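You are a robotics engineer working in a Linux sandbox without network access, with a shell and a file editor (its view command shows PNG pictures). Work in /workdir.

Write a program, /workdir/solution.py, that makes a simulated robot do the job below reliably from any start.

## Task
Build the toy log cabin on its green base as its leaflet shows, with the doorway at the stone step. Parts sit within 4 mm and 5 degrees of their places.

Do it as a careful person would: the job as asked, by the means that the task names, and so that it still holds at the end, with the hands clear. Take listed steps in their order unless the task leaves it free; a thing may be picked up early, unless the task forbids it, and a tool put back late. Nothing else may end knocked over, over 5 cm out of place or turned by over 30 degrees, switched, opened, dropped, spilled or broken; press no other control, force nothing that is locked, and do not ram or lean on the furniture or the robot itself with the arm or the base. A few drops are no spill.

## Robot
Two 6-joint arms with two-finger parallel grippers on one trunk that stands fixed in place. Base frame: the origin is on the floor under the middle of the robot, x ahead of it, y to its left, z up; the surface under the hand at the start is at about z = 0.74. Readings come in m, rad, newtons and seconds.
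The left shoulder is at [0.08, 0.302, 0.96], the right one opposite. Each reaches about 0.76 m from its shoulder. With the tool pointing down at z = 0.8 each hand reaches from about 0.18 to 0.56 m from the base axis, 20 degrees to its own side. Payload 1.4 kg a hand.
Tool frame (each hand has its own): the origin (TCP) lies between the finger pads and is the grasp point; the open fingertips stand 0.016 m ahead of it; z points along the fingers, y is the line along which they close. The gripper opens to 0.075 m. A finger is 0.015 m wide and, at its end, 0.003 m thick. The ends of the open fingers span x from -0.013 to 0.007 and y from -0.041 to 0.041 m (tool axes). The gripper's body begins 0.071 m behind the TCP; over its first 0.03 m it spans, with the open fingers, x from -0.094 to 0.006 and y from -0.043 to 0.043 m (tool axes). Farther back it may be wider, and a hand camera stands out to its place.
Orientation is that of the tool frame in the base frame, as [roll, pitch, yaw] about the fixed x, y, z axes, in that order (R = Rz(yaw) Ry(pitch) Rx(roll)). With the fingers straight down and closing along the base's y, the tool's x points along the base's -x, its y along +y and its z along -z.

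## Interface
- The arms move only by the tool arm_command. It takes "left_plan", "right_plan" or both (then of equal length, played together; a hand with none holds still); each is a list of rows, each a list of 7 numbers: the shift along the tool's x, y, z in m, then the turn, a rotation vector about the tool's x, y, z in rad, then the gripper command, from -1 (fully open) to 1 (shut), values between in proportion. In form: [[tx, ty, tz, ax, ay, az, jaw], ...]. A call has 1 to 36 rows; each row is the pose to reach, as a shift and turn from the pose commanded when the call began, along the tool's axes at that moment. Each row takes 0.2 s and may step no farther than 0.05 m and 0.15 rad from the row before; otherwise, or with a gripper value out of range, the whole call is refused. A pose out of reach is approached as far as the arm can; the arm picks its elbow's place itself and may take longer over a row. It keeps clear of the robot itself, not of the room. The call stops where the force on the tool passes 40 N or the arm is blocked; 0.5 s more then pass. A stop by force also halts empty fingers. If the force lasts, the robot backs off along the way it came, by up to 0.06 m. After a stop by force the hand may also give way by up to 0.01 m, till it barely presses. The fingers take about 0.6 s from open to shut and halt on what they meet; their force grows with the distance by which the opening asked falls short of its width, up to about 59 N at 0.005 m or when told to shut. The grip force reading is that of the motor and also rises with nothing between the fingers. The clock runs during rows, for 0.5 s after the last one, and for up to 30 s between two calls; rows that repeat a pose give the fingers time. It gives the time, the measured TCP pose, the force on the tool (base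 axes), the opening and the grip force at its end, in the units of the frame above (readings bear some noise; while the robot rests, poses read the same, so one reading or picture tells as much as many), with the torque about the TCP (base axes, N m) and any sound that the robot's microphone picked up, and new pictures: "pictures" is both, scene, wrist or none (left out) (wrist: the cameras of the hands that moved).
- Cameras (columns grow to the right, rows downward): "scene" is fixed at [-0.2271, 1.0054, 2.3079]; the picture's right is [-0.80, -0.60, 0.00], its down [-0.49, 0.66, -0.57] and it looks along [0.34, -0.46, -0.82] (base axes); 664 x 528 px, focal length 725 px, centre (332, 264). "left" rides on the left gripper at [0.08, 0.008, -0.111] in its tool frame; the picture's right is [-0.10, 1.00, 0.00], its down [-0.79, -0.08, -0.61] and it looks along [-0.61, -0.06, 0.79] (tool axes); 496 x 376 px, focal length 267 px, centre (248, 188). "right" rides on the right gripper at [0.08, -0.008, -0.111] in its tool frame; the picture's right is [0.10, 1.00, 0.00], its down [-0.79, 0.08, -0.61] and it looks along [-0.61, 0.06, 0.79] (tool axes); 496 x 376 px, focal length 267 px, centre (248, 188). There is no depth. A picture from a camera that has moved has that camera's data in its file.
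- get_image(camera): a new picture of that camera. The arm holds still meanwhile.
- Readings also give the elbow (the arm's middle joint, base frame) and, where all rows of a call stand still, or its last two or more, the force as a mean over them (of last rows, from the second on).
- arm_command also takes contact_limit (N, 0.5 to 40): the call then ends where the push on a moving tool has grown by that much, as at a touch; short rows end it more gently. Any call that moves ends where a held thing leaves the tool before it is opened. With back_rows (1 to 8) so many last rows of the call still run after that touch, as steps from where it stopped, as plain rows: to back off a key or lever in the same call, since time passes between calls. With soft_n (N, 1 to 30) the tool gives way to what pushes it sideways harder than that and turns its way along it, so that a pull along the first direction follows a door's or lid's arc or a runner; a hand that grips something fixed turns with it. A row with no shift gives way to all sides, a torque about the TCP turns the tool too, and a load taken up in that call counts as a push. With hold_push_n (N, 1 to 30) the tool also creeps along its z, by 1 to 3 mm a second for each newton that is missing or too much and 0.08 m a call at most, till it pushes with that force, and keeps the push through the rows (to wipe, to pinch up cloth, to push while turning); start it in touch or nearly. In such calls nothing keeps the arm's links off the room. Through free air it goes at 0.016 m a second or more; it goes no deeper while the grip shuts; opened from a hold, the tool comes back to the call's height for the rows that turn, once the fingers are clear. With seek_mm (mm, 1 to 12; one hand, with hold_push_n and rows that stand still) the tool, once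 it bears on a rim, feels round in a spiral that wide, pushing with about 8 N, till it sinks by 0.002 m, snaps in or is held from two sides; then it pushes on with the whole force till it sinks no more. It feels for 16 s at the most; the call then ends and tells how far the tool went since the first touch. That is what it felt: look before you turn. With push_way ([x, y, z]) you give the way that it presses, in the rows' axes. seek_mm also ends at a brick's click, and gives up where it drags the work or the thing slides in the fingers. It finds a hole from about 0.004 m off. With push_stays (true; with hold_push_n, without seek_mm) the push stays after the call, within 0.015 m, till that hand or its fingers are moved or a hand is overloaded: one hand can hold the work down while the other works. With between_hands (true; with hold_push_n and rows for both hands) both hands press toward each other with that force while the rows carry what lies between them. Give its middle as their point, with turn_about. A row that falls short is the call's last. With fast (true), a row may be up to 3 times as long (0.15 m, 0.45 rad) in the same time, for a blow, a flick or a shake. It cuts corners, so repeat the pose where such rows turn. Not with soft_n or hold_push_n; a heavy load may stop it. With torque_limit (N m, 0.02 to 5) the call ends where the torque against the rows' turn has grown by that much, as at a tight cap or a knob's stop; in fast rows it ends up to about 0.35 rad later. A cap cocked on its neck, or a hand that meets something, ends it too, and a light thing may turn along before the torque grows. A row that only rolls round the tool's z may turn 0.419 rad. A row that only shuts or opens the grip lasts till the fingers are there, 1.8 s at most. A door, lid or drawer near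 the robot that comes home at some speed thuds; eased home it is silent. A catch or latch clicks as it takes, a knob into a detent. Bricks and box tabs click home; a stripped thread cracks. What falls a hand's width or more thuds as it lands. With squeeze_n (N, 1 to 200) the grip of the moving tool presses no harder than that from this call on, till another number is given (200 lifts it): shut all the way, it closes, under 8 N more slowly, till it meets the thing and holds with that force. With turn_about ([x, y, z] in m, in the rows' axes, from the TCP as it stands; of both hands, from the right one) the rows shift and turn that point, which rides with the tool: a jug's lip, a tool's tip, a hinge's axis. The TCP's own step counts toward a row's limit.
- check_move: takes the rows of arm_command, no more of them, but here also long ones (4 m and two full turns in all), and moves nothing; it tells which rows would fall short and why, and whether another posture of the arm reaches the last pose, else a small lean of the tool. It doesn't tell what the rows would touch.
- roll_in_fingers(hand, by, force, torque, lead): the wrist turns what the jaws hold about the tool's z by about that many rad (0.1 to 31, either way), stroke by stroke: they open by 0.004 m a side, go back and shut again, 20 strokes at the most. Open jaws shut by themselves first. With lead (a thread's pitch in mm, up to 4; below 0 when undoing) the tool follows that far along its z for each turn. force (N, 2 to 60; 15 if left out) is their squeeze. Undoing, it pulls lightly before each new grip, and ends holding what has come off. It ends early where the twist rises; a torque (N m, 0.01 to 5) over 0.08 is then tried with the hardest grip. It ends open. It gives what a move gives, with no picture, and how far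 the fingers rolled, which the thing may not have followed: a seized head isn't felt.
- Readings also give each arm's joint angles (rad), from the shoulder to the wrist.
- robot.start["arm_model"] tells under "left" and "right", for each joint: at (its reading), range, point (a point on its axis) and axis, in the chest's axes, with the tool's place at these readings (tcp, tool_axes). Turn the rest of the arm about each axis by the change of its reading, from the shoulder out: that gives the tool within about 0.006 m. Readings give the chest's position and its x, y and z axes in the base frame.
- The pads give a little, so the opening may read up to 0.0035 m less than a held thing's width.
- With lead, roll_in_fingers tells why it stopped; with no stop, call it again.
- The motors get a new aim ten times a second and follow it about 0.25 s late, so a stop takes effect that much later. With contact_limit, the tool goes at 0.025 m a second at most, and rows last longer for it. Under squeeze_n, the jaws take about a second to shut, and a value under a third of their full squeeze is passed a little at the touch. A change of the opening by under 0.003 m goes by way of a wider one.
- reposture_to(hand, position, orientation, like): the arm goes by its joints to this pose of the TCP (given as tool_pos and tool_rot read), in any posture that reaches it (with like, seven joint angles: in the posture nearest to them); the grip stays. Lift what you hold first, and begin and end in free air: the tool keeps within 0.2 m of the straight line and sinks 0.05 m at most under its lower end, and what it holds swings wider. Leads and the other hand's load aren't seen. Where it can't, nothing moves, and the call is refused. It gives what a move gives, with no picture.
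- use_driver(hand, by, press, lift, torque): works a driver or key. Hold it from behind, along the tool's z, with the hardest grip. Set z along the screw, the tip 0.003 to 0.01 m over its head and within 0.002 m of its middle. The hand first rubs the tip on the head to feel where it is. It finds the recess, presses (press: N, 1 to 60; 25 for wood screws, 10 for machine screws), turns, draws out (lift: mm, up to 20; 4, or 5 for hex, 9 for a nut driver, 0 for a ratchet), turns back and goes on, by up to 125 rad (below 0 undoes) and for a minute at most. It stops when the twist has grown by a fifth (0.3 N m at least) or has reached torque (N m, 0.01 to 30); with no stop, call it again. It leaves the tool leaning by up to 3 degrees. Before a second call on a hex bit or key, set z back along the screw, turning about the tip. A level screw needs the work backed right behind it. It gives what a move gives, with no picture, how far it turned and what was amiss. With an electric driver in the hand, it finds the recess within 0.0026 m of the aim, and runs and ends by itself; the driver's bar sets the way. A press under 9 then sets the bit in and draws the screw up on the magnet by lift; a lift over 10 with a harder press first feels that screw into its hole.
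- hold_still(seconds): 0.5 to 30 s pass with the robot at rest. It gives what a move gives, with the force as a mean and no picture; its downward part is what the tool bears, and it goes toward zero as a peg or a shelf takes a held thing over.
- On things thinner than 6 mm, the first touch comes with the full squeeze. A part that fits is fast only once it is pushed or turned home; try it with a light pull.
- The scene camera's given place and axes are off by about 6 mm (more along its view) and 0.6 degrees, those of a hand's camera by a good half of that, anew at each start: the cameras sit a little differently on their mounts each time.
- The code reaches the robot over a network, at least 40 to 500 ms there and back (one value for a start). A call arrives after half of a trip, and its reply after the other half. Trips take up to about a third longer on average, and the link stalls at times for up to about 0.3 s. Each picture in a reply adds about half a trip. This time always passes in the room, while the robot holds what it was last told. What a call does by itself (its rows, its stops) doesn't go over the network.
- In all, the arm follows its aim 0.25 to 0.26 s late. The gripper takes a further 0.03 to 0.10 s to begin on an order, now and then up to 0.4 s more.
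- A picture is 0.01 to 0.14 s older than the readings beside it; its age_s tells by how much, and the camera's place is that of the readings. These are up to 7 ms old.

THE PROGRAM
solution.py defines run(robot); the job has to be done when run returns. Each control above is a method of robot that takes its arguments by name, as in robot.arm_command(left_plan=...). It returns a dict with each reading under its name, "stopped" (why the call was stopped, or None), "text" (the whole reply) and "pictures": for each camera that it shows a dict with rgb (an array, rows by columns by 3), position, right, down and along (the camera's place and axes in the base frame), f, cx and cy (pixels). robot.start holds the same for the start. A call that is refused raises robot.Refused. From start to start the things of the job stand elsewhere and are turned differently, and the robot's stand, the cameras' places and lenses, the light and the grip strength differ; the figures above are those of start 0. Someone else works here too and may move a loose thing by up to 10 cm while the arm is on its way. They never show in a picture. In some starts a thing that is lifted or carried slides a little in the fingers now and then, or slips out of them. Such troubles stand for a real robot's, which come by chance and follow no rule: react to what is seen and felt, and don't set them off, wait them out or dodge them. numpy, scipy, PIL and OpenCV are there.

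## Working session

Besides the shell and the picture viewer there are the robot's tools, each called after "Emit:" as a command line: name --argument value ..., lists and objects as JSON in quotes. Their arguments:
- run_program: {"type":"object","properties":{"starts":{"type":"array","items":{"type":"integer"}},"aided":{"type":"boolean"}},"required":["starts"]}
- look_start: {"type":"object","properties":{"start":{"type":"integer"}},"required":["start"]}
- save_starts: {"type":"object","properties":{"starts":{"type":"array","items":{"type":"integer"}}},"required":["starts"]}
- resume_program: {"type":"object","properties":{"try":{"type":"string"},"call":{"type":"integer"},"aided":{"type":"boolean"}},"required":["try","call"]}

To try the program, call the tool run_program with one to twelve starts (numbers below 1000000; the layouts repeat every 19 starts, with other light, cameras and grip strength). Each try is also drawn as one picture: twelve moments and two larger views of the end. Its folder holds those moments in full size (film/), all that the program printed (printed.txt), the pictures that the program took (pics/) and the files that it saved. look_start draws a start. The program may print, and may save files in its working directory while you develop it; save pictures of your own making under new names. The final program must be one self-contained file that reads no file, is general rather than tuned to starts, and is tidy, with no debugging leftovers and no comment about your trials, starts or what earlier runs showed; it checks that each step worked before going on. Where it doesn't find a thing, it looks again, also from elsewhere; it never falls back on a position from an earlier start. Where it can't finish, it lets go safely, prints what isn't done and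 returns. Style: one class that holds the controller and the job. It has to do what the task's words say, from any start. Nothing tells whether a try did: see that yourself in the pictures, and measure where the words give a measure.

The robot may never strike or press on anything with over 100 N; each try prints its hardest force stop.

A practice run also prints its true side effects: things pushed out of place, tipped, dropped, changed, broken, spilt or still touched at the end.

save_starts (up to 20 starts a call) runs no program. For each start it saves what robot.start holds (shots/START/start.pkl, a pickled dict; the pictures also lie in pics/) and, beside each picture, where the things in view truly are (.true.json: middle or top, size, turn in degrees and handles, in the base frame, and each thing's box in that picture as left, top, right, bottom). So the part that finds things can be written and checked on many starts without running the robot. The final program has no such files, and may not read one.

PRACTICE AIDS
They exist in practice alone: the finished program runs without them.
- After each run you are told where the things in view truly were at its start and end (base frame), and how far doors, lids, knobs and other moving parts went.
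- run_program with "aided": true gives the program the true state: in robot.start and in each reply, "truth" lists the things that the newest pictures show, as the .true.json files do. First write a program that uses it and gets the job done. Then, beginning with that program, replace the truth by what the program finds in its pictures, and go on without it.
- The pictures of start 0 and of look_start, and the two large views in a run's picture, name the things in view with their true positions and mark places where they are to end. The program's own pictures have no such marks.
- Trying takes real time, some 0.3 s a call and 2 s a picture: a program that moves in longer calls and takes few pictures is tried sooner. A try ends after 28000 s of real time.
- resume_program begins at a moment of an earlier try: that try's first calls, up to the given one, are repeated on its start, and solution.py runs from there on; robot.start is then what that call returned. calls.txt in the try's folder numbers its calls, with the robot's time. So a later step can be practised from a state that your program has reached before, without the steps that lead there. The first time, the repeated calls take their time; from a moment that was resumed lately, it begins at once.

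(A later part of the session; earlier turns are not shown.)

```bash
cd /workdir && wc -l src/*.py && cat src/a_geometry.py src/b_vision.py
```

```text
  234 src/a_geometry.py
  280 src/b_vision.py
  131 src/c_arms.py
  140 src/d_job.py
   90 src/dev.py
  151 src/e_class.py
    0 src/extra.py
  184 src/f_look.py
  218 src/g_move.py
   76 src/h_survey.py
  133 src/i_plan.py
  166 src/j_work.py
   69 src/z_run.py
 1872 total
"""Builds the toy log cabin.

The hand cameras are matched against models of the parts, edge by edge. One Kalman filter
holds the places of the parts together with the errors of the arms and the camera mounts.
Each part is gripped so that both its pick and its place are in reach, steered over its seat
by sight, lowered, and checked after the fingers have let go.
"""
from collections import Counter, defaultdict
from contextlib import suppress
from functools import lru_cache
from itertools import accumulate, product

import cv2
import numpy as np
from numpy.linalg import inv, norm

MM = 1e-3
DEG = np.pi / 180
TABLE_Z = 0.74
UP = np.array([0.0, 0.0, 1.0])
CROSS = np.cross(np.eye(3), np.eye(3)[:, None]).reshape(3, 9)


class Record:
    """Named values."""

    def __init__(self, **values):
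        vars(self).update(values)


# Rigid motions. A pose is a 4 x 4 matrix, a twist is a shift followed by a rotation vector.

def skew(v):
    return (v @ CROSS).reshape(*v.shape, 3)


def unit(v):
    return v / np.maximum(norm(v, axis=-1, keepdims=True), 1e-12)


def pose(shift=(0, 0, 0), turn=(0, 0, 0)):
    shift, turn = np.broadcast_arrays(np.asarray(shift, float), np.asarray(turn, float))
    angle, k = norm(turn, axis=-1)[..., None, None] / np.pi, skew(turn)
    result = np.tile(np.eye(4), (*shift.shape[:-1], 1, 1))
    result[..., :3, :3] += np.sinc(angle) * k + np.sinc(angle / 2) ** 2 / 2 * (k @ k)
    result[..., :3, 3] = shift
    return result


def turned(axis, degrees):
    return pose(turn=np.multiply.outer(np.asarray(degrees) * DEG, np.eye(3)['xyz'.index(axis)]))


def moved(start, twist):
    twist = np.asarray(twist, float)
    return start @ pose(twist[..., :3], twist[..., 3:])


def twist_to(start, end):
    """The twist, in the axes of start, that leads from start to end."""
    d = inv(start) @ end
    sine = (d[..., [2, 0, 1], [1, 2, 0]] - d[..., [1, 2, 0], [2, 0, 1]]) / 2
    cosine = (d[..., 0, 0] + d[..., 1, 1] + d[..., 2, 2] - 1) / 2
    angle = np.arctan2(norm(sine, axis=-1), cosine)
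    return np.concatenate([d[..., :3, 3], unit(sine + 1e-15) * angle[..., None]], -1)


def adjoint(frame):
    turn = frame[:3, :3]
    return np.block([[turn, skew(frame[:3, 3]) @ turn], [np.zeros((3, 3)), turn]])


def carry(frame, points):
    """Points (n x 3) given in a frame, or in each of many, in the axes of its parent."""
    return points @ np.swapaxes(frame[..., :3, :3], -1, -2) + frame[..., None, :3, 3]


def spread(x, y, z, roll, pitch, yaw):
    """A size for each way of moving, given in mm and degrees."""
    return np.array([x * MM, y * MM, z * MM, roll * DEG, pitch * DEG, yaw * DEG])


# Shapes: unions of convex pieces, drawn up in mm.

TABLE, GREEN, WOOD, BROWN, RED, GREY, STONE, FINGER, HIDDEN = range(9)


def piece(low, high, colour):
    """The convex solid between two polygons with matching corners."""
    low, high = np.array(low) * MM, np.array(high) * MM
    middle, count = (low + high).mean(0) / 2, len(low)
    sides = unit(np.cross(np.roll(low, -1, 0) - low, high - low))
    sides *= np.sign(((low - middle) * sides).sum(1))[:, None]
    cap = unit(np.cross(low[1] - low[0], low[2] - low[0]))
    cap = np.tile(cap * np.sign((high[0] - low[0]) @ cap), (count, 1))
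    normals = np.vstack([sides, -cap[0], cap[0]])
    edges = np.stack([np.vstack([low, low, high]),
                      np.vstack([high, np.roll(low, -1, 0), np.roll(high, -1, 0)]),
                      np.vstack([sides, sides, sides]),
                      np.vstack([np.roll(sides, 1, 0), -cap, cap])], 1)
    return Record(corners=np.vstack([low, high]), normals=normals, edges=edges, colour=colour,
                  offsets=(normals * np.vstack([low, low[0], high[0]])).sum(1))


def prism(outline, axis, span, colour, at=(0, 0, 0)):
    outline = np.array(outline, float)
    return piece(*[np.insert(outline, axis, end, 1) + at for end in span], colour)


def block(x, y, z, colour):
    return prism([(x[0], y[0]), (x[1], y[0]), (x[1], y[1]), (x[0], y[1])], 2, z, colour)


def both(size):
    return (-size, size)


def box_round(pieces):
    corners = np.vstack([p.corners for p in pieces]) / MM
    return block(*zip(corners.min(0), corners.max(0)), HIDDEN)


def shape(pieces, hulls=None, turns=2):
    """The hulls stand for the shape in tests for room, and the first of them is its bulk."""
    hulls = hulls or [box_round(pieces)]
    corners = np.unique(np.vstack([p.corners for p in pieces]).round(6), axis=0)
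    bulk = corners[depth_in(hulls[0], corners) > -0.1 * MM]
    low, high = corners.min(0), corners.max(0)
    return Record(pieces=pieces, hulls=hulls, corners=corners, bulk=bulk, low=low, high=high,
                  edges=np.vstack([p.edges for p in pieces]), colour=pieces[0].colour,
                  symmetries=turned('z', np.arange(turns) * 360 / turns))


def depth_in(part, points):
    """How deep each point lies inside a convex piece; below zero outside."""
    return (part.offsets - points @ part.normals.T).min(-1)


def log_pieces(half, notches, axis=0, at=(0, 0, 0), bottom=-99):
    """A round log with flats, and with notches from above and below."""
    cuts = [-half, *[notch + side for notch in notches for side in both(11.25)], half]
    pieces = []
    for i, span in enumerate(zip(cuts, cuts[1:])):
        top, corners = (4.75, 5) if i % 2 else (9.5, 9)
        angles = np.linspace(*np.arcsin(np.array([max(-top, bottom), top]) / 10.45), corners)
        side = 10.45 * np.c_[np.cos(angles), np.sin(angles)]
        pieces.append(prism(np.vstack([side, side[::-1] * [-1, 1]]), axis, span, WOOD, at))
    return pieces


def base_shape():
    plate = block(both(110), (-105, 85), (0, 20), GREEN)
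    step = block(both(21.5), (-73.6, -54.4), (20, 26), STONE)
    path = block(both(12), (-104, -73.6), (20, 21), HIDDEN)
    sills = [log_pieces(67, both(40), 1, (x, 0, 22.2), -2.2) for x in both(55)]
    return shape([plate, step, path, *sills[0], *sills[1]], [plate, step, *map(box_round, sills)])


def gable_shape():
    slope = [(6.8, 4), (66.2, 4), (66.2, 15), (6.8, 49.4)]
    lip = [(66.2, 4), (76, 4), (76, 18.5), (70, 21.7), (66.2, 15)]
    foot = [(51.3, 0), (76, 0), (76, 4), (51.3, 4)]
    pieces = [block(both(6.8), both(8.9), (4, 39.1), BROWN), block(both(28.7), both(8.9), (0, 4), BROWN)]
    pieces += [prism(np.array(outline) * [side, 1], 1, both(8.9), BROWN)
               for side in both(1) for outline in (slope, lip, foot)]
    half = np.array([(76, 0), (76, 19), (70, 22), (7, 50)])
    return shape(pieces, [prism(np.vstack([half, half[::-1] * [-1, 1]]), 1, both(8.9), HIDDEN)])


def ridge_shape():
    beam = [block(both(82), both(6), (3.8, 21.4), BROWN)]
    beam += [block(x, both(6), (0, 3.8), BROWN) for x in ((-82, -65.5), both(44.5), (65.5, 82))]
    peg = block(both(3.25), both(3.25), (21.4, 33.1), BROWN)
    return shape([*beam, peg], [box_round(beam), peg])


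def roof_shape():
    ribs = [block((x - 2.7, x + 2.7), both(33.25), (4.8, 12.1), RED) for x in range(-76, 77, 38)]
    cleats = [block((x - 3.5, x + 3.5), both(27.6), (-6.4, 0), RED) for x in both(39.7)]
    return shape([block(both(82), both(33.25), (0, 4.8), RED), *ribs, *cleats])


def chimney_shape():
    pieces, cap = [block(both(10.9), both(10.9), (0, 25.7), GREY)], (25.7, 30.1)
    for rim in ((4.15, 13), (-13, -4.15)):
        pieces += [block(rim, both(13), cap, GREY), block(both(4.15), rim, cap, GREY)]
    return shape(pieces, turns=4)


def stand_shape(outline, half):
    solid = [prism(outline, 1, both(half), HIDDEN)]
    return shape(solid, solid)


SHAPES = {'long log': shape(log_pieces(82, both(55))), 'medium log': shape(log_pieces(67, both(40))),
          'short log': shape(log_pieces(27, [0])), 'gable': gable_shape(), 'ridge beam': ridge_shape(),
          'roof panel': roof_shape(), 'chimney': chimney_shape(), 'base': base_shape(),
          'leaflet': stand_shape([(0, 0), (300, 0), (150, 285)], 215),
          'unseen': stand_shape([(0, 0), (600, 0), (160, 300)], 400),
          'robot': shape([block((-200, 170), both(440), (795, 855), HIDDEN)])}

# Sections of a finger: z, front x, back x, and inner and outer y beyond half the opening.
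FINGER_SECTIONS = np.array([[16, 5.2, -5.1, 0, 2.6], [11.9, 5.5, -10.4, 0, 3.2],
                            [-10.6, 5.2, -29.2, 0.6, 7.5], [-30, 5.6, -43.3, 1.4, 15.2],
                            [-54, 4.9, -57, 2, 26]])


def finger_rings(width, side):
    return np.array([[(x, side * (y + width / MM / 2), z)
                      for x, y in ((front, inner), (back, inner), (back, outer), (front, outer))]
                     for z, front, back, inner, outer in FINGER_SECTIONS])


@lru_cache(64)
def hand_shape(width):
    rings = [finger_rings(width, side) for side in both(1)]
    return shape([piece(a, b, FINGER) for ring in rings for a, b in zip(ring, ring[1:])]
                 + [block((-94, 7), both(75), (-100, -54), HIDDEN)])


@lru_cache(64)
def hand_balls(width):
    """Centres and radii of balls that stand for the hand in tests for room, the fingers first."""
    balls = []
    for side in both(1):
        rings = finger_rings(width, side) + [0, 0, 3]
        for ring in np.vstack([rings, (rings[1:-1] + rings[2:]) / 2]):
            count = int((ring[0, 0] - ring[1, 0]) / 8) + 2
            balls += [(*p, 0) for a, b in (ring[:2], ring[2:]) for p in np.linspace(a, b, count)]
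    reach = max(43, width / MM / 2 + 20)
    balls += [(x, y, z, 11) for x in np.linspace(-86, -2, 6) for y in np.linspace(-reach, reach, 6)
              for z in (-72, -88)]
    balls += [(84, 0, -115, 19), (50, 0, -115, 10), (20, 0, -115, 10), (-44, 0, -130, 38)]
    return np.array(balls) * MM


# Vision. A tone is (log red/green, log green/blue, log brightness), with the lit table's
# brightness as zero.

TONES = np.array([(-0.17, -0.05, -0.3), (-0.08, 0.72, -0.3), (0.4, 0.72, -0.2), (0.5, 0.5, -0.8),
                  (1.0, 0.25, -0.7), (0.13, 0.18, -0.8), (0.12, 0.18, 0.1), (0.16, 0.24, -1.1)])
SHADING = np.array([0.06, 0.14, -0.4])
TONE_METRIC = inv(np.outer(SHADING, SHADING) + np.diag([0.06, 0.12, 0.25]) ** 2)


def tone(rgb):
    logs = np.log(rgb + 5)
    return np.stack([logs[..., 0] - logs[..., 1], logs[..., 1] - logs[..., 2],
                     np.log(rgb.mean(-1) + 12)], -1)


def colour_cast(picture):
    """What has to be taken off a camera's tones, judged from the table."""
    tones = tone(cv2.blur(picture['rgb'].astype(np.float32), (5, 5))).reshape(-1, 3)
    table = tones[(tones[:, 0] < -0.08) & (tones[:, 1] < 0.1)]
    if len(table) < 5000:
        return np.array([0, 0, 4.9])
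    lit = table[table[:, 2] >= np.median(table[:, 2])]
    return np.median(lit, 0) - (-0.19, -0.1, 0)


def make_view(picture, cast):
    rgb = picture['rgb'].astype(np.float32)
    a, b, light = np.moveaxis(tone(cv2.GaussianBlur(rgb, (0, 0), 0.7)) - cast, -1, 0)
    labels = np.full(a.shape, GREY, np.uint8)
    labels[a < -0.03 - 0.07 * light] = TABLE
    warm = a > 0.22 - 0.12 * light
    labels[warm] = np.where(b - a + 0.25 * light > 0.08, WOOD, BROWN)[warm]
    labels[(b - 2 * a > 0.5) & (b > 0.3)] = GREEN
    labels[(a > 0.5) & (b < 1.1 * a - 0.4)] = RED
    return Record(rgb=rgb, labels=labels, light=light, focal=picture['f'],
                  centre=np.array([picture['cx'], picture['cy']]), size=np.array(a.shape[::-1]))


def project(view, points):
    return points[..., :2] / np.maximum(points[..., 2:], 0.005) * view.focal + view.centre


def rays(view, pixels):
    return np.c_[(pixels - view.centre) / view.focal, np.ones(len(pixels))]


def ground(view, camera, pixels, height):
    """Where the rays through these pixels meet a level plane."""
    ways = rays(view, pixels) @ camera[:3, :3].T
    return camera[:3, 3] + ways * ((height - camera[2, 3]) / np.minimum(ways[:, 2:], -0.02))


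def sample(image, pixels):
    pixels = (pixels - 0.5).astype(np.float32)
    return cv2.remap(image, pixels[..., 0], pixels[..., 1], cv2.INTER_LINEAR,
                     borderMode=cv2.BORDER_REPLICATE)


def grown(mask, pixels):
    """A mask made wider, or narrower if pixels is negative."""
    disc = cv2.getStructuringElement(cv2.MORPH_ELLIPSE, (2 * abs(pixels) + 1,) * 2)
    return (cv2.dilate if pixels > 0 else cv2.erode)(mask.astype(np.uint8), disc) > 0


def silhouette(view, solid, place):
    """The pixels that a shape covers. Here and below, places are in the camera's frame."""
    mask = np.zeros(view.labels.shape, np.uint8)
    for part in solid.pieces:
        corners = carry(place, part.corners)
        if corners[:, 2].max() > 0.02:
            hull = cv2.convexHull(((project(view, corners) - 0.5) * 8).astype(np.int32))
            cv2.fillConvexPoly(mask, hull, 1, shift=3)
    return mask > 0


def cast_rays(view, solids, places, pixels):
    """Depth, shape, colour and normal of what lies nearest behind each pixel."""
    ways, count = rays(view, pixels), len(pixels)
    depth, owner = np.full(count, 9.0), np.full(count, -1)
    colour, normal = np.full(count, TABLE), np.zeros((count, 3))

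    def within(among, corners):
        box = project(view, corners)
        return among[((pixels[among] >= box.min(0)) & (pixels[among] <= box.max(0))).all(1)]

    for i, (solid, place) in enumerate(zip(solids, places)):
        near = within(np.arange(count), carry(place, solid.corners))
        eye = inv(place)[:3, 3]
        for part in solid.pieces if len(near) else ():
            k = within(near, carry(place, part.corners))
            if not len(k):
                continue
            normals = part.normals @ place[:3, :3].T
            slope = ways[k] @ normals.T + 1e-12
            crossing = (part.offsets - part.normals @ eye) / slope
            entries = np.where(slope < 0, crossing, -9)
            entry = entries.max(1)
            hit = (entry > 0.01) & (entry < depth[k]) & (entry < np.where(slope > 0, crossing, 9).min(1))
            k = k[hit]
            depth[k], owner[k], colour[k] = entry[hit], i, part.colour
            normal[k] = normals[entries[hit].argmax(1)]
    return depth, owner, colour, normal


def edge_points(view, solid, place, spacing):
    """Points along the contours and creases that face the camera, and their normals in the picture."""
    start, end, one, other = np.moveaxis(solid.edges, 1, 0)
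    to_eye = inv(place)[:3, 3] - start
    first, second = (to_eye * one).sum(1) > 0, (to_eye * other).sum(1) > 0
    depth = carry(place, (start + end) / 2)[:, 2]
    shown = np.flatnonzero((first != second) | (first & ((one * other).sum(1) < 0.7)))
    length = norm(end - start, axis=1)[shown] * view.focal / np.maximum(depth[shown], 0.06)
    counts = (length / spacing + shown * 0.618 % 1).astype(int)
    edge = np.repeat(shown, counts)
    along = (np.arange(len(edge)) - np.repeat(counts.cumsum() - counts, counts) + 0.5) / np.repeat(counts, counts)
    points = start[edge] + along[:, None] * (end - start)[edge]
    seen = carry(place, points)
    pixels = project(view, seen)
    way = project(view, carry(place, points + MM * unit(end - start)[edge])) - pixels
    keep = ((seen[:, 2] > 0.03) & (pixels > 4).all(1) & (pixels < view.size - 4).all(1)
            & (norm(way, axis=1) * seen[:, 2] > 0.35 * MM * view.focal))
    return points[keep], seen[keep], unit(way[keep])[:, ::-1] * [-1, 1]


def visible_edges(view, solids, places):
    """The edge points that nothing hides, with the colours expected on their two sides."""
    found = [edge_points(view, solid, place, 3) for solid, place in zip(solids, places)]
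    body = np.repeat(np.arange(len(found)), [len(f[0]) for f in found])
    points, seen, normals = (np.concatenate(x) for x in zip(*found))
    pixels = project(view, seen)
    probes = np.vstack([pixels + step * normals for step in (-0.15, 0.15, -2.2, 2.2)])
    depth, owner, colour, normal = (x.reshape(4, len(body), *x.shape[1:])
                                    for x in cast_rays(view, solids, places, probes))

    def same(i, j):
        return (colour[i] == colour[j]) & ((normal[i] * normal[j]).sum(1) > 0.7)

    ahead = seen[:, 2] - depth[:2]
    shown = (ahead * abs((normal[:2] * unit(seen)).sum(-1)) < 0.4 * MM).all(0) & (owner[:2] == body).any(0)
    step = ~same(0, 1) | (owner[0] != owner[1]) | (abs(depth[0] - depth[1]) > 3 * MM)
    alone = np.where(colour[0] != colour[1], (colour[:2] == colour[2:]).all(0), same(0, 2) & same(1, 3))
    on_finger = (colour == FINGER).any(0)
    finger_rim = (body == 0) & (colour[0] != colour[1])
    keep = shown & step & alone & (colour != HIDDEN).all(0) & (~on_finger | finger_rim)
    for side, step in enumerate(both(7)):
        x, y = np.clip(pixels + step * normals, 0, view.size - 1).astype(int).T
        backdrop = finger_rim & (colour[side] == TABLE) & (view.labels[y, x] != GREY)
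        colour[side, backdrop] = view.labels[y, x][backdrop]
    contrast = TONES[colour[1, keep]] - TONES[colour[0, keep]]
    gap = (contrast @ TONE_METRIC * contrast).sum(1)
    return Record(body=body[keep], points=points[keep], normals=normals[keep], coloured=gap > 9,
                  outward=(1.0 * (owner[0] == body) - (owner[1] == body))[keep],
                  filter=contrast @ TONE_METRIC / np.maximum(gap, 1)[:, None])


def find_edges(view, edges, pixels, reach):
    """How far along its normal each edge lies from the given pixel, and how clear it is (0 to 1)."""
    steps = np.arange(-reach - 3, reach + 3.1, 0.5)
    lines = pixels[:, None] + steps[:, None] * edges.normals[:, None]
    along = edges.normals[:, None, ::-1] * [1, -1]
    profile = sum(sample(view.rgb, lines + side * along) for side in (-1, 0, 1)) / 3
    tones = tone(profile)
    change = tones[:, 4:] - tones[:, :-4]
    rise = np.where(edges.coloured[:, None], (change * edges.filter[:, None]).sum(-1),
                    1.5 * abs(change[..., 2]))
    rise, left, right, offsets = rise[:, 4:-4], rise[:, 3:-5], rise[:, 5:-3], steps[6:-6]
    rise = np.where((rise >= right) & (rise > left), rise, 0)
    best = (np.minimum(rise, 0.6) * np.exp(-(offsets / reach) ** 2)).argmax(1)
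    row = np.arange(len(best))

    # The edge lies where the colour is an even mix of the colours on its two sides.
    window = profile[row[:, None], best[:, None] + 6 + np.arange(-4, 5)]
    mix = (window[:, :1] + window[:, -1:]) / 2
    level = np.where(edges.coloured[:, None], ((tone(window) - tone(mix)) * edges.filter[:, None]).sum(-1),
                     ((window - mix) * (window[:, -1:] - mix)).sum(-1))
    crosses = (level[:, :-1] <= 0) & (level[:, 1:] > 0)
    k = np.where(crosses, abs(np.arange(8) - 3.5), 9).argmin(1)
    share = level[row, k] / np.minimum(level[row, k] - level[row, k + 1], -1e-9)
    clear = np.clip((rise[row, best] - 0.12) / 0.25, 0, 1) * crosses.any(1)
    return np.where(clear > 0, offsets[best] + (k - 4 + share) / 2, 0), clear


def edge_motion(view, edges, places):
    """The pixel of each edge point, and how a twist of its body moves it along its normal."""
    frames = places[edges.body]
    seen = carry(frames, edges.points[:, None])[:, 0]
    slope = np.c_[edges.normals, -(edges.normals * seen[:, :2]).sum(1) / seen[:, 2]] * view.focal / seen[:, 2:]
    slope = (slope[:, None] @ frames[:, :3, :3])[:, 0]
    return project(view, seen), np.c_[slope, np.cross(edges.points, slope)]


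def overlap(view, worth, corners, places):
    """The sum of worth under the convex outline of these corners, for each of several places."""
    sums = []
    for outline in np.clip(project(view, carry(places, corners)) - 0.5, -2000, 2000):
        low = np.clip(outline.min(0).astype(int), 0, view.size - 1)
        high = np.clip(outline.max(0).astype(int) + 2, low + 1, view.size)
        mask = np.zeros((high - low)[::-1], np.uint8)
        cv2.fillConvexPoly(mask, cv2.convexHull(((outline - low) * 8).astype(np.int32)), 1, shift=3)
        sums.append(np.vdot(worth[low[1]:high[1], low[0]:high[0]], mask))
    return np.array(sums)


def climb(view, worth, corners, place, steps):
    """Moves a shape by ever smaller twists for as long as its overlap grows."""
    steps = np.vstack([np.zeros(6), steps, -steps])
    for scale in (1, 0.5, 0.25, 0.12):
        for _ in range(15):
            places = moved(place, steps * scale)
            scores = overlap(view, worth, corners, places)
            place = places[scores.argmax()]
            if scores.argmax() == 0:
                break
    return scores.max(), place


def colour_worth(view, colour, unknown):
    """How much each pixel speaks for a thing of this colour lying there."""
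    table = np.full(HIDDEN, -1, np.float32)
    if colour in (WOOD, BROWN):
        table[[WOOD, BROWN]] = 0.5
    elif colour == GREEN:
        table[[WOOD, BROWN, RED, GREY]] = 0
    table[colour] = 1
    return table[view.labels] * ~unknown


def recognise(view, camera, blob, unknown, kinds):
    """The kind of loose part that covers a blob best: its share of the blob, its name and its pose."""
    outside = np.where(view.labels == GREY, -0.1, 1) * ~grown(blob, 1)
    worth = (np.where(blob, 1, -outside) * ~unknown).astype(np.float32)
    pixels = np.argwhere(blob)[:, ::-1] + 0.5
    guesses = []
    for kind in kinds:
        solid = SHAPES[kind]
        middle = solid.bulk.mean(0)[2]
        centre = ground(view, camera, pixels, TABLE_Z - solid.low[2] + middle).mean(0) - middle * UP
        places = inv(camera) @ pose(centre) @ turned('z', np.arange(0, 180, 10))
        place = places[overlap(view, worth, solid.bulk, places).argmax()]
        score, place = climb(view, worth, solid.bulk, place, np.diag(spread(6, 6, 0, 0, 0, 5))[[0, 1, 5]])
        hue = (view.labels[blob] == solid.colour).mean()
        guesses.append((score / len(pixels) - 0.1 * (1 - hue), kind, camera @ place))
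    return max(guesses, key=lambda guess: guess[0])


def recognise_base(view, camera, unknown):
    """The base's place in the camera's frame; its sills and its step tell which way round it lies."""
    solid, worth = SHAPES['base'], colour_worth(view, GREEN, unknown)
    green = grown(grown((view.labels == GREEN) & ~unknown, -3), 3)
    centre = np.median(ground(view, camera, np.argwhere(green)[:, ::-1], TABLE_Z + 0.02), 0) - 0.02 * UP
    grid = np.argwhere(~unknown[::3, ::3]) * 3
    labels, guesses = view.labels[tuple(grid.T)], []
    for place in inv(camera) @ pose(centre) @ turned('z', np.arange(0, 360, 30)):
        place = climb(view, worth, solid.bulk, place, np.diag(spread(20, 20, 0, 0, 0, 8))[[0, 1, 5]])[1]
        place = climb(view, worth, solid.bulk, place, np.diag(spread(6, 6, 6, 2, 2, 2)))[1]
        colours = cast_rays(view, [solid], [place], grid[:, ::-1] + 0.5)[2]
        guesses.append((((colours == GREEN) != (labels == GREEN)).sum() / max((colours == GREEN).sum(), 1), place))
    return min(guesses, key=lambda guess: guess[0])


def support(edges, slopes, found, body):
    """The share of a body's edges that were found, for the way of moving where it is least."""
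    mine = edges.body == body
    rows = slopes[mine] * spread(1, 1, 1, 1, 1, 1) * np.where(edges.coloured[mine], 1, 0.4)[:, None]
    every, some = (rows.T @ (rows * share) + 10 * np.eye(6) for share in (1, found[mine, None]))
    return np.linalg.eigvals(inv(every) @ some).real.min()


def normal_equations(edges, slopes, miss, weight, count):
    """Least squares for the twists of all bodies. Blur may make each outline a little fat or thin."""
    information, pull = np.zeros((count, 6, count, 6)), np.zeros((count, 6))
    terms = np.c_[slopes, miss, edges.outward]
    for body in range(count):
        mine = edges.body == body
        sums = terms[mine].T @ (terms * weight[:, None])[mine]
        sums -= np.outer(sums[7], sums[7]) / (sums[7, 7] + 0.25 ** -2)
        information[body, :, body], pull[body] = sums[:6, :6], sums[:6, 6]
    return information.reshape(6 * count, -1), pull.ravel()
```

```bash
cd /workdir && cat src/c_arms.py src/d_job.py src/e_class.py
```

```text
# The arms. Their readings list seven joints, of which six move.

JOINTS = [0, 1, 3, 4, 5, 6]
DOWN = turned('y', 180)
STRIDE, CREEP = 0.042, 0.009
SHOULDER = np.eye(6)[1]
SAG = np.array([1, 4, 3, 0, 0, 0]) * 1e-3
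JITTER = np.array([2.3, 6, 5, 3.5, 2.2, 2]) * 1e-3
PLAY = np.array([2, 3, 0.5, 6, 5, 13]) * 1e-3
DRIFT = np.array([3, 3, 4, 6, 6, 7]) * 1e-3
ARM_ERRORS = np.r_[[0.04] * 6, [1e-4, 0.02, 0.02, 0.04, 0.04, 1e-4], PLAY / 3 + 1e-3, DRIFT]


def squared_up(columns, position):
    left, _, right = np.linalg.svd(columns)
    result = pose(position)
    result[:3, :3] = left @ right
    return result


def arm_chain(start, name):
    model = start['arm_model'][name]
    chest = squared_up(np.transpose(start['chest axes']), start['chest position'])
    at, limits, points, axes = (np.array(model[key])[JOINTS] for key in ('at', 'range', 'point', 'axis'))
    points, axes = carry(chest, points), unit(axes @ chest[:3, :3].T)
    limits = limits + [0.1, -0.1]
    limits[2, 0] = 0.4
    screws = np.zeros((6, 4, 4))
    screws[:, :3, :3], screws[:, :3, 3] = skew(axes), np.cross(points, axes)
    return Record(at=at, limits=limits, points=points, axes=axes, screws=screws,
                  tool=chest @ squared_up(np.transpose(model['tool_axes']), model['tcp']))


def camera_mount(side):
    return squared_up([[-0.0977 * side, -0.7865, -0.6098], [0.9952, -0.0772 * side, -0.0599 * side],
                       [0, -0.6128, 0.7903]], [0.0804, 0.0077 * side, -0.1103])


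def forward(chain, angles):
    """The tool's pose, its twist for each joint's turn (as columns), and a point on each joint."""
    turn = (angles - chain.at)[..., None, None]
    turns = np.eye(4) + np.sin(turn) * chain.screws + (1 - np.cos(turn)) * (chain.screws @ chain.screws)
    links = np.stack(list(accumulate(np.moveaxis(turns, -3, 0), np.matmul)), -3)
    tool = links[..., -1, :, :] @ chain.tool
    points = carry(links, chain.points[:, None])[..., 0, :]
    axes = (links[..., :3, :3] @ chain.axes[..., None])[..., 0]
    shifts = np.cross(axes, tool[..., None, :3, 3] - points)
    twists = np.concatenate([shifts @ tool[..., :3, :3], axes @ tool[..., :3, :3]], -1)
    return tool, np.swapaxes(twists, -1, -2), points


def inverse(chain, goals):
    """The joint angles that come nearest to each tool pose, and whether they reach it."""
    layout, goals = goals.shape[:-2], goals.reshape(-1, 4, 4)
    way = goals[:, :2, 3] - chain.points[0, :2]
    angles = np.tile([0, 0.7, 1.4, 0.8, 1.57, 0], (len(goals), 1))
    angles[:, 0] = np.arctan2(way[:, 1], way[:, 0]) * chain.axes[0, 2]
    weights = np.array([1, 1, 1, 0.3, 0.3, 0.3])
    busy, misses = np.arange(len(goals)), np.zeros((len(goals), 6))
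    for _ in range(24):
        tool, twists, _ = forward(chain, angles[busy])
        misses[busy] = twist_to(tool, goals[busy]) * weights
        rows, miss = np.swapaxes(twists, 1, 2) * weights, misses[busy, :, None]
        rows *= np.where((rows @ miss)[..., 0] > 0, angles[busy] < chain.limits[:, 1],
                         angles[busy] > chain.limits[:, 0])[..., None]
        step = np.linalg.solve(rows @ np.swapaxes(rows, 1, 2) + 2e-4 * np.eye(6), rows @ miss)[..., 0]
        size = abs(step).max(1)
        angles[busy] = np.clip(angles[busy] + step / np.maximum(1, size[:, None] / 0.4), *chain.limits.T)
        busy = busy[size > 1e-4]
    return angles.reshape(*layout, 6), norm(misses, axis=1).reshape(layout) < 0.3 * MM


def joint_readings(chain, reply, name):
    """An arm's joint angles, refined by the finer reading of its tool's pose."""
    angles = np.array(reply[name + '_joint angles'])[JOINTS]
    roll, pitch, yaw = pose(turn=np.diag(reply[name + '_tool_rot']))
    tool, twists, _ = forward(chain, angles)
    miss = twist_to(tool, pose(reply[name + '_tool_pos']) @ yaw @ pitch @ roll)
    rows = twists.T * [60, 60, 60, 1.5, 1.5, 1.5]
    return angles + np.linalg.solve(rows @ twists + np.eye(6), rows @ miss)


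def dead_band(chain, angles):
    """How far a command has to lead each joint to move it. Friction grows with the load."""
    points = forward(chain, angles)[2][:, :2]
    return np.r_[5, 62 * norm(points[4] - points[1:3], axis=1), 17.5, 15.5, 13.5] * 1e-3


def joint_steps(chain, start, end, step):
    """Joint angles from start to end, so close that the tool steps no farther than a row may."""
    speeds = forward(chain, np.linspace(start, end, 5))[1] @ (end - start)
    rows = max(norm(speeds[:, :3], axis=1).max() / step, norm(speeds[:, 3:], axis=1).max() / 0.14)
    return list(np.linspace(start, end, int(rows + 0.99) + 1)[1:])


def error_terms(chain, angles, lag):
    """How each joint's offset, sag, backlash and drift add to its reading."""
    tool, twists, _ = forward(chain, angles)
    return np.hstack([np.eye(6), np.diag(tool[2, :3] @ twists[:3]), -np.diag(lag), np.eye(6)])


def hand_pose(position, yaw, lean=0, roll=0):
    """A tool pose; at zero angles it points down with its camera toward -x. It leans toward +x."""
    return pose(position) @ turned('z', yaw) @ turned('x', roll) @ turned('y', -np.asarray(lean)) @ DOWN


def carry_balls(frames, balls):
    """Like carry, for balls (x, y, z, radius)."""
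    points = carry(frames, balls[..., :3])
    return np.concatenate([points, np.broadcast_to(balls[..., 3:], (*points.shape[:-1], 1))], -1)


def part_balls(solid):
    """Points spread over the box round a part, as balls of no size."""
    x, y, z = zip(solid.low, solid.high)
    return np.array([(*point, 0) for point in product(np.linspace(*x, 9), np.linspace(*y, 3), z)])


def room_between(clouds, obstacles):
    """For several clouds of balls, the gap between each ball and the nearest (shape, pose)."""
    gaps = np.full(clouds.shape[:2], 0.05)
    low, high = (clouds[..., :3] - clouds[..., 3:]).min(1), (clouds[..., :3] + clouds[..., 3:]).max(1)
    for solid, place in obstacles:
        corners = carry(place, solid.corners)
        near = ((corners.max(0) + 0.03 > low) & (corners.min(0) - 0.03 < high)).all(1)
        local = carry(inv(place), clouds[near, :, :3])
        for hull in solid.hulls:
            gaps[near] = np.minimum(gaps[near], -depth_in(hull, local) - clouds[near, :, 3])
    return gaps


# The room. The table is mapped in small square cells.

CELL = 0.005
CELL_X, CELL_Y = np.arange(0.13, 0.9, CELL), np.arange(-0.66, 0.66, CELL)
CELLS = np.array([(x, y, TABLE_Z) for x in CELL_X for y in CELL_Y])
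IN_REACH = (np.hypot(CELLS[:, 0] - 0.06, abs(CELLS[:, 1]) - 0.28) < 0.76) & (CELLS[:, 0] > 0.17)


def level(place, height):
    """The upright pose at this height that is nearest to a given one."""
    return pose((*place[:2, 3], height), (0, 0, np.arctan2(place[1, 0], place[0, 0])))


def leaflet_place(table):
    """Finds the leaflet's front edge in a map that is above zero where the table shows."""
    table = np.sign(table).reshape(len(CELL_X), -1).astype(np.float32)
    offsets = np.stack(np.mgrid[-56:57, -56:57, :1], -1)[:, :, 0] * CELL
    guesses = []
    for yaw in range(-30, 31, 2):
        x, y, _ = np.moveaxis(offsets @ turned('z', yaw)[:3, :3], -1, 0)
        pattern = np.where((x > 0) & (abs(y) < 0.21), -1, 1) * (abs(x) < 0.03) * (abs(y) < 0.25)
        scores = cv2.filter2D(table, -1, pattern.astype(np.float32), borderType=cv2.BORDER_CONSTANT).ravel()
        scores *= (CELLS[:, 0] > 0.45) & (abs(CELLS[:, 1]) < 0.3)
        guesses.append((scores.max() / abs(pattern).sum(), pose(CELLS[scores.argmax()]) @ turned('z', yaw)))
    return max(guesses, key=lambda guess: guess[0])


# The cabin, in the steps of its leaflet. Its frame is that of the base, with the stone step at -y.

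KINDS = ['long log', 'medium log', 'short log', 'gable', 'ridge beam', 'roof panel', 'chimney']


def new_seat(step, kind, position, yaw=0, slope=0):
    """A place in the cabin. A part bears on others at its bearings, with some slack.

    It comes down in stages, each with three heights over the seat: where it is lined up,
    where it has to pass a rim, and how far down it then has to get.
    """
    notch = [(8.5, 4.5, 1.2)]
    bearings, stages, slack = {
        'long log': ([(-55, 0, -4.75), (55, 0, -4.75)], notch, 0.4),
        'medium log': ([(-40, 0, -4.75), (40, 0, -4.75)], notch, 0.4),
        'short log': ([(0, 0, -4.75)], notch, 0.4),
        'gable': ([(-40, 0, 4), (40, 0, 4)], notch, 0.8),
        'ridge beam': ([(-55, 0, 3.8), (55, 0, 3.8)], [(17.5, 10.3, 8.2), (6.5, 3.8, 1.2)], 0),
        'roof panel': ([(-55, 0, 0), (55, 0, 0)], [(14, 7, 1.5)], 0),
        'chimney': ([(0, 0, 0)], [(15.5, 11.7, 9.2), (4, 2, 1.5)], 0)}[kind]
    return Record(step=step, kind=kind, bearings=np.array(bearings) * MM, stages=np.array(stages) * MM,
                  slack=slack * MM, place=pose(np.array(position) * MM) @ turned('z', yaw) @ turned('x', slope))


def cabin_seats():
    seats = []
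    for step, z in ((2, 32.1), (4, 51.9)):
        seats += [new_seat(step, 'long log', (0, 40, z))]
        seats += [new_seat(step, 'short log', (x, -40, z)) for x in both(55)]
        seats += [new_seat(step + 1, 'medium log', (x, 0, z + 9.9), 90) for x in both(55)]
    seats += [new_seat(6, 'long log', (0, y, 71.7)) for y in both(40)]
    seats += [new_seat(7, 'gable', (x, 0, 72.3), 90) for x in both(55)]
    seats += [new_seat(8, 'ridge beam', (0, 0, 107.5))]
    seats += [new_seat(9, 'roof panel', (0, side * 37.1, 104.5), 0, -side * 30) for side in both(1)]
    return seats + [new_seat(10, 'chimney', (0, 0, 128.9))]


SEATS = cabin_seats()

# How well a held part is lined up before it is lowered, and how far a knock may shift a seated one.
FINE = {'long log': spread(0.7, 0.7, 2, 3, 0.8, 0.45), 'medium log': spread(0.7, 0.7, 2, 3, 1, 0.6),
        'short log': spread(0.8, 0.8, 2, 3, 2, 1.5), 'gable': spread(0.7, 0.6, 2, 1.5, 1, 0.5),
        'ridge beam': spread(0.7, 0.35, 2, 2, 0.8, 0.25), 'roof panel': spread(0.7, 0.9, 2.5, 1.5, 0.8, 0.6),
        'chimney': spread(0.4, 0.4, 2, 2, 2, 2)}
KNOCK = spread(1.2, 1.2, 2, 2, 1.5, 1.5)

# Grips. For each hold: its middle (x, y), the height of the fingertips, the hand's yaw in the
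# part's frame, the width between the pads, and how much less good it is than the best.

OPEN = 0.075
SQUEEZE = 30
LEANS = (-30, -20, -10, 0, 10, 20, 30, 40, 45, 50, 55)
HOLDS = {
    'long log': [(x, 0, -7.3, 0, 21, cost) for x, cost in ((-12, 0), (-30, 0.5), (15, 1.5), (-70, 4), (70, 5))],
    'medium log': [(x, 0, -7.3, 0, 21, cost) for x, cost in ((-3, 0), (-18, 0.3), (15, 1), (-57, 4), (57, 5))],
    'short log': [(0, 0, -7.3, 90, 54, 0), (-20, 0, -7.3, 0, 21, 1), (0, 0, -7.3, 0, 21, 1),
                  (20, 0, -7.3, 0, 21, 1.5)],
    'gable': [(-14, 0, 18, 0, 17.8, 0), (-32, 0, 12, 0, 17.8, 0.5), (15, 0, 18, 0, 17.8, 1.5),
              (-10, 0, 34, 0, 17.8, 2), (-65, 0, 5, 0, 17.8, 4), (60, 0, 5, 0, 17.8, 5)],
    'ridge beam': [(-14, 0, 5, 0, 12, 0), (-30, 0, 5, 0, 12, 0.5), (15, 0, 5, 0, 12, 1.5),
                   (0, 0, 22.5, 90, 6.5, 2), (-72, 0, 4, 0, 12, 4), (-74, 0, 12, 0, 12, 5)],
    'roof panel': [(0, 0, 5, 90, 5.4, 0), (0, -15, 5, 90, 5.4, 0.7), (0, -26, 5, 90, 5.4, 3),
                   *[(x, y, 5, 90, 5.4, (abs(x) - y) / 20) for x in (-76, -38, 38, 76) for y in (0, -26)],
                   (-20, 0, -3.5, 0, 66.5, 2), (-55, 0, -3.5, 0, 66.5, 3)],
    'chimney': [(0, 0, 17, 0, 26, 0), (-7, 0, 21, 0, 26, 4)]}


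def way_out(hands):
    """The steepest way up between the planes of a hand's pads."""
    across = hands[..., :3, 1]
    return unit(UP - across * across[..., 2:])


@lru_cache
def grips_for(kind):
    """All ways to hold a part, as poses of the tool in the part's frame.

    The hand may lean, or roll round a log. It may also enter askew or rolled, so that the closing
    fingers swing or tip the part into line.
    """
    grips, height = [], SHAPES[kind].high[2] / MM
    for x, y, tips, yaw, width, cost in HOLDS[kind]:
        middle, rise = np.array([x, y, 0]) * MM, height - tips
        rounded = kind.endswith('log') and yaw == 0
        rolls = (8, 16, 24) if rounded else (16,) if abs(x) > 50 and width < 30 and yaw == 0 else ()
        slants = [(0, askew) for askew in (0, -30, -15, 15, 30)] + [(side * roll, 0) for roll in rolls for side in both(1)]
        for lean, (roll, askew) in product(LEANS, slants):
            tip = 0 if rounded else roll
            span = width / np.cos(askew * DEG) + (2.6 * rise + 12) * np.tan(abs(askew) * DEG) + abs(tip)
            if span > 68:
                continue
            opening = min(OPEN, round((span + 16 - abs(roll) * 0.35) / 2) * 2 * MM)
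            tool = hand_pose((0, 0, 0), yaw, lean, roll)
            tool[:3, 3] = middle - carry(tool, np.array([[-1, 0, 10]]) * MM)[0]
            balls = hand_balls(opening)
            lowest = carry(tool, balls[balls[:, 3] == 0, :3])[:, 2].min()
            tool[:3, 3] += way_out(tool) * ((tips - abs(roll) / 20) * MM - lowest) / way_out(tool)[2]
            entry = pose(middle) @ turned('z', askew) @ pose(-middle) @ tool
            grips.append(Record(tool=turned('x', -tip) @ tool, entry=entry, rise=rise * MM, width=width * MM,
                                opening=opening, rounded=rounded, swings=bool(askew or tip),
                                label=(x, y, yaw, lean, roll, askew),  # DEV
                                cost=cost + ((lean - 5) / 28) ** 2 + (roll / 10) ** 2 + abs(askew + tip) / 5))
    return grips


def grip_values(kind, name):
    return np.array([getattr(grip, name) for grip in grips_for(kind)])


def cheapest_of(moves):
    return min((move for move in moves if np.isfinite(move.cost)), key=lambda move: move.cost, default=None)


class GiveUp(Exception):
    """The job cannot be carried on."""


class Slipped(Exception):
    """A part has left the fingers."""


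class CabinBuilder:
    """What is known of the arms and the parts, the means to move and look, and the job itself."""

    def __init__(self, robot):
        self.robot = robot
        self.mean, self.cov = np.zeros(0), np.zeros((0, 0))
        self.arms = [self.new_arm('left', 1), self.new_arm('right', -1)]
        self.base, self.parts, self.seats = None, [], SEATS
        self.interest, self.table = 1.0 * IN_REACH, np.zeros(len(CELLS))
        self.fixtures = [(SHAPES['robot'], np.eye(4)), (SHAPES['unseen'], pose((0.5, 0, TABLE_Z)))]
        self.sides = np.array([-0.44, 0.56])
        self.setbacks = Counter()
        self.random = np.random.default_rng(0)

    # The filter. A frame hangs on its parent by an anchor pose and a small, uncertain twist.

    def new_slot(self, sigma):
        slot = slice(len(self.mean), len(self.mean) + len(sigma))
        self.mean, self.cov = np.pad(self.mean, (0, len(sigma))), np.pad(self.cov, (0, len(sigma)))
        self.cov[slot, slot] = np.diag(sigma ** 2)
        return slot

    def new_frame(self, parent, anchor, sigma, **more):
        return Record(parent=parent, anchor=anchor, slot=self.new_slot(sigma), **more)

    def new_arm(self, name, side):
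        start = self.robot.start
        chain = arm_chain(start, name)
        angles = joint_readings(chain, start, name)
        arm = Record(name=name, side=side, chain=chain, angles=angles, command=angles,
                     lag=np.zeros(6), push=np.zeros((2, 6)), opening=OPEN, width=start[name + '_width'],
                     held=None, parked=False, views=None, cast=colour_cast(start['pictures'][name]),
                     parent=self.new_frame(None, np.eye(4), spread(6, 6, 6, 0.4, 0.4, 0.4)),
                     slot=self.new_slot(ARM_ERRORS))
        arm.hand = self.new_frame(arm, np.eye(4), spread(1.5, 1.5, 1.5, 0.5, 0.5, 0.5), kind='hand')
        arm.camera = self.new_frame(arm.hand, camera_mount(side), spread(2.5, 2.5, 4.5, 0.35, 0.35, 0.35))
        return arm

    def errors(self, arm, angles, lag):
        """What has to be added to an arm's joint readings, and the terms that make it up."""
        terms = error_terms(arm.chain, angles, lag)
        return terms @ self.mean[arm.slot] - PLAY * lag, terms

    def true_angles(self, arm):
        return arm.angles + self.errors(arm, arm.angles, arm.lag)[0]

    def local(self, frame):
        return moved(frame.anchor, self.mean[frame.slot])

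    def locate(self, frame):
        """A frame's pose in the room, and how its twist depends on the filter's state."""
        if frame is None:
            return np.eye(4), np.zeros((6, len(self.mean)))
        if hasattr(frame, 'chain'):
            errors, terms = self.errors(frame, frame.angles, frame.lag)
            local, twists, _ = forward(frame.chain, frame.angles + errors)
            own = twists @ terms
        else:
            local, own = self.local(frame), np.eye(6)
        place, effect = self.locate(frame.parent)
        effect = adjoint(inv(local)) @ effect
        effect[:, frame.slot] += own
        return place @ local, effect

    def place(self, frame):
        return self.locate(frame)[0]

    def relate(self, viewer, frames):
        """The poses of frames as seen from another, and how their twists depend on the state."""
        origin, by_viewer = self.locate(viewer)
        places, effects = zip(*map(self.locate, frames))
        places = inv(origin) @ np.array(places)
        return places, np.vstack([effect - adjoint(inv(place)) @ by_viewer
                                  for place, effect in zip(places, effects)])

    def loosen(self, frame, sigma):
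        self.cov[frame.slot, frame.slot] += np.diag(sigma ** 2)

    def reset(self, frame, parent, anchor, sigma):
        frame.parent, frame.anchor = parent, anchor
        self.mean[frame.slot] = self.cov[frame.slot] = self.cov[:, frame.slot] = 0
        self.loosen(frame, sigma)

    def hand_over(self, frame, parent):
        """Hangs a frame on another parent and keeps all that is known of it."""
        places, effect = self.relate(parent, [frame])
        change = np.eye(len(self.mean))
        change[frame.slot] = effect
        frame.parent, frame.anchor = parent, places[0]
        self.mean[frame.slot] = 0
        self.cov = change @ self.cov @ change.T

    def gain(self, effect, information):
        return self.cov @ effect.T @ inv(np.eye(len(effect)) + information @ effect @ self.cov @ effect.T)

    def assume(self, viewer, frame, place, sigma):
        """Takes in that a frame has this pose as seen from another."""
        places, effect = self.relate(viewer, [frame])
        gain = self.gain(effect, np.diag(sigma ** -2)) * sigma ** -2
        self.mean = self.mean + gain @ twist_to(places[0], place)
        self.cov = self.cov - gain @ effect @ self.cov

    # Looking.

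    def match(self, view, arm, bodies, trust, reaches, prior):
        """Fits the state to the edges in a picture. Gives each body's support and the new covariance."""
        solids = [body.solid for body in bodies]
        places, effect = self.relate(arm.camera, bodies)
        for reach in reaches:
            edges = visible_edges(view, solids, places)
            start = edge_motion(view, edges, places)[0]
            offsets, clear = find_edges(view, edges, start, reach)
            for _ in range(3):
                pixels, slopes = edge_motion(view, edges, places)
                miss = offsets - ((pixels - start) * edges.normals).sum(1)
                weight = clear * trust[edges.body] * (edges.coloured | (reach < 5))
                weight = weight / (1 + (2 * miss / reach) ** 2) ** 2
                weight /= (1 + np.bincount(edges.body, weight)[edges.body] / 60) * (reach / 2) ** 2
                information, pull = normal_equations(edges, slopes, miss, weight, len(bodies))
                gain = self.gain(effect, information)
                self.mean = prior + gain @ (pull + information @ effect @ (self.mean - prior))
                places, effect = self.relate(arm.camera, bodies)
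        found = (clear > 0) & (abs(miss) < 1.3)
        cov = self.cov - gain @ information @ effect @ self.cov
        self.shown = Record(edges=edges, pixels=pixels, miss=miss, clear=clear, found=found)  # DEV
        return np.array([support(edges, slopes, found, i) for i in range(len(bodies))]), (cov + cov.T) / 2

    def outline(self, view, arm, body):
        return silhouette(view, body.solid, inv(self.place(arm.camera)) @ self.place(body))

    def hidden(self, view, arm):
        """The pixels that the hand may cover."""
        arm.hand.solid = hand_shape(round(arm.width, 4))
        mask = grown(self.outline(view, arm, arm.hand), 4)
        mask[250:] = True
        return mask

    def fit_fingers(self, arm, picture):
        view = make_view(picture, arm.cast)
        self.hidden(view, arm)
        self.cov = self.match(view, arm, [arm.hand], np.ones(1), (24, 16, 10, 6, 3, 2), self.mean)[1]
```

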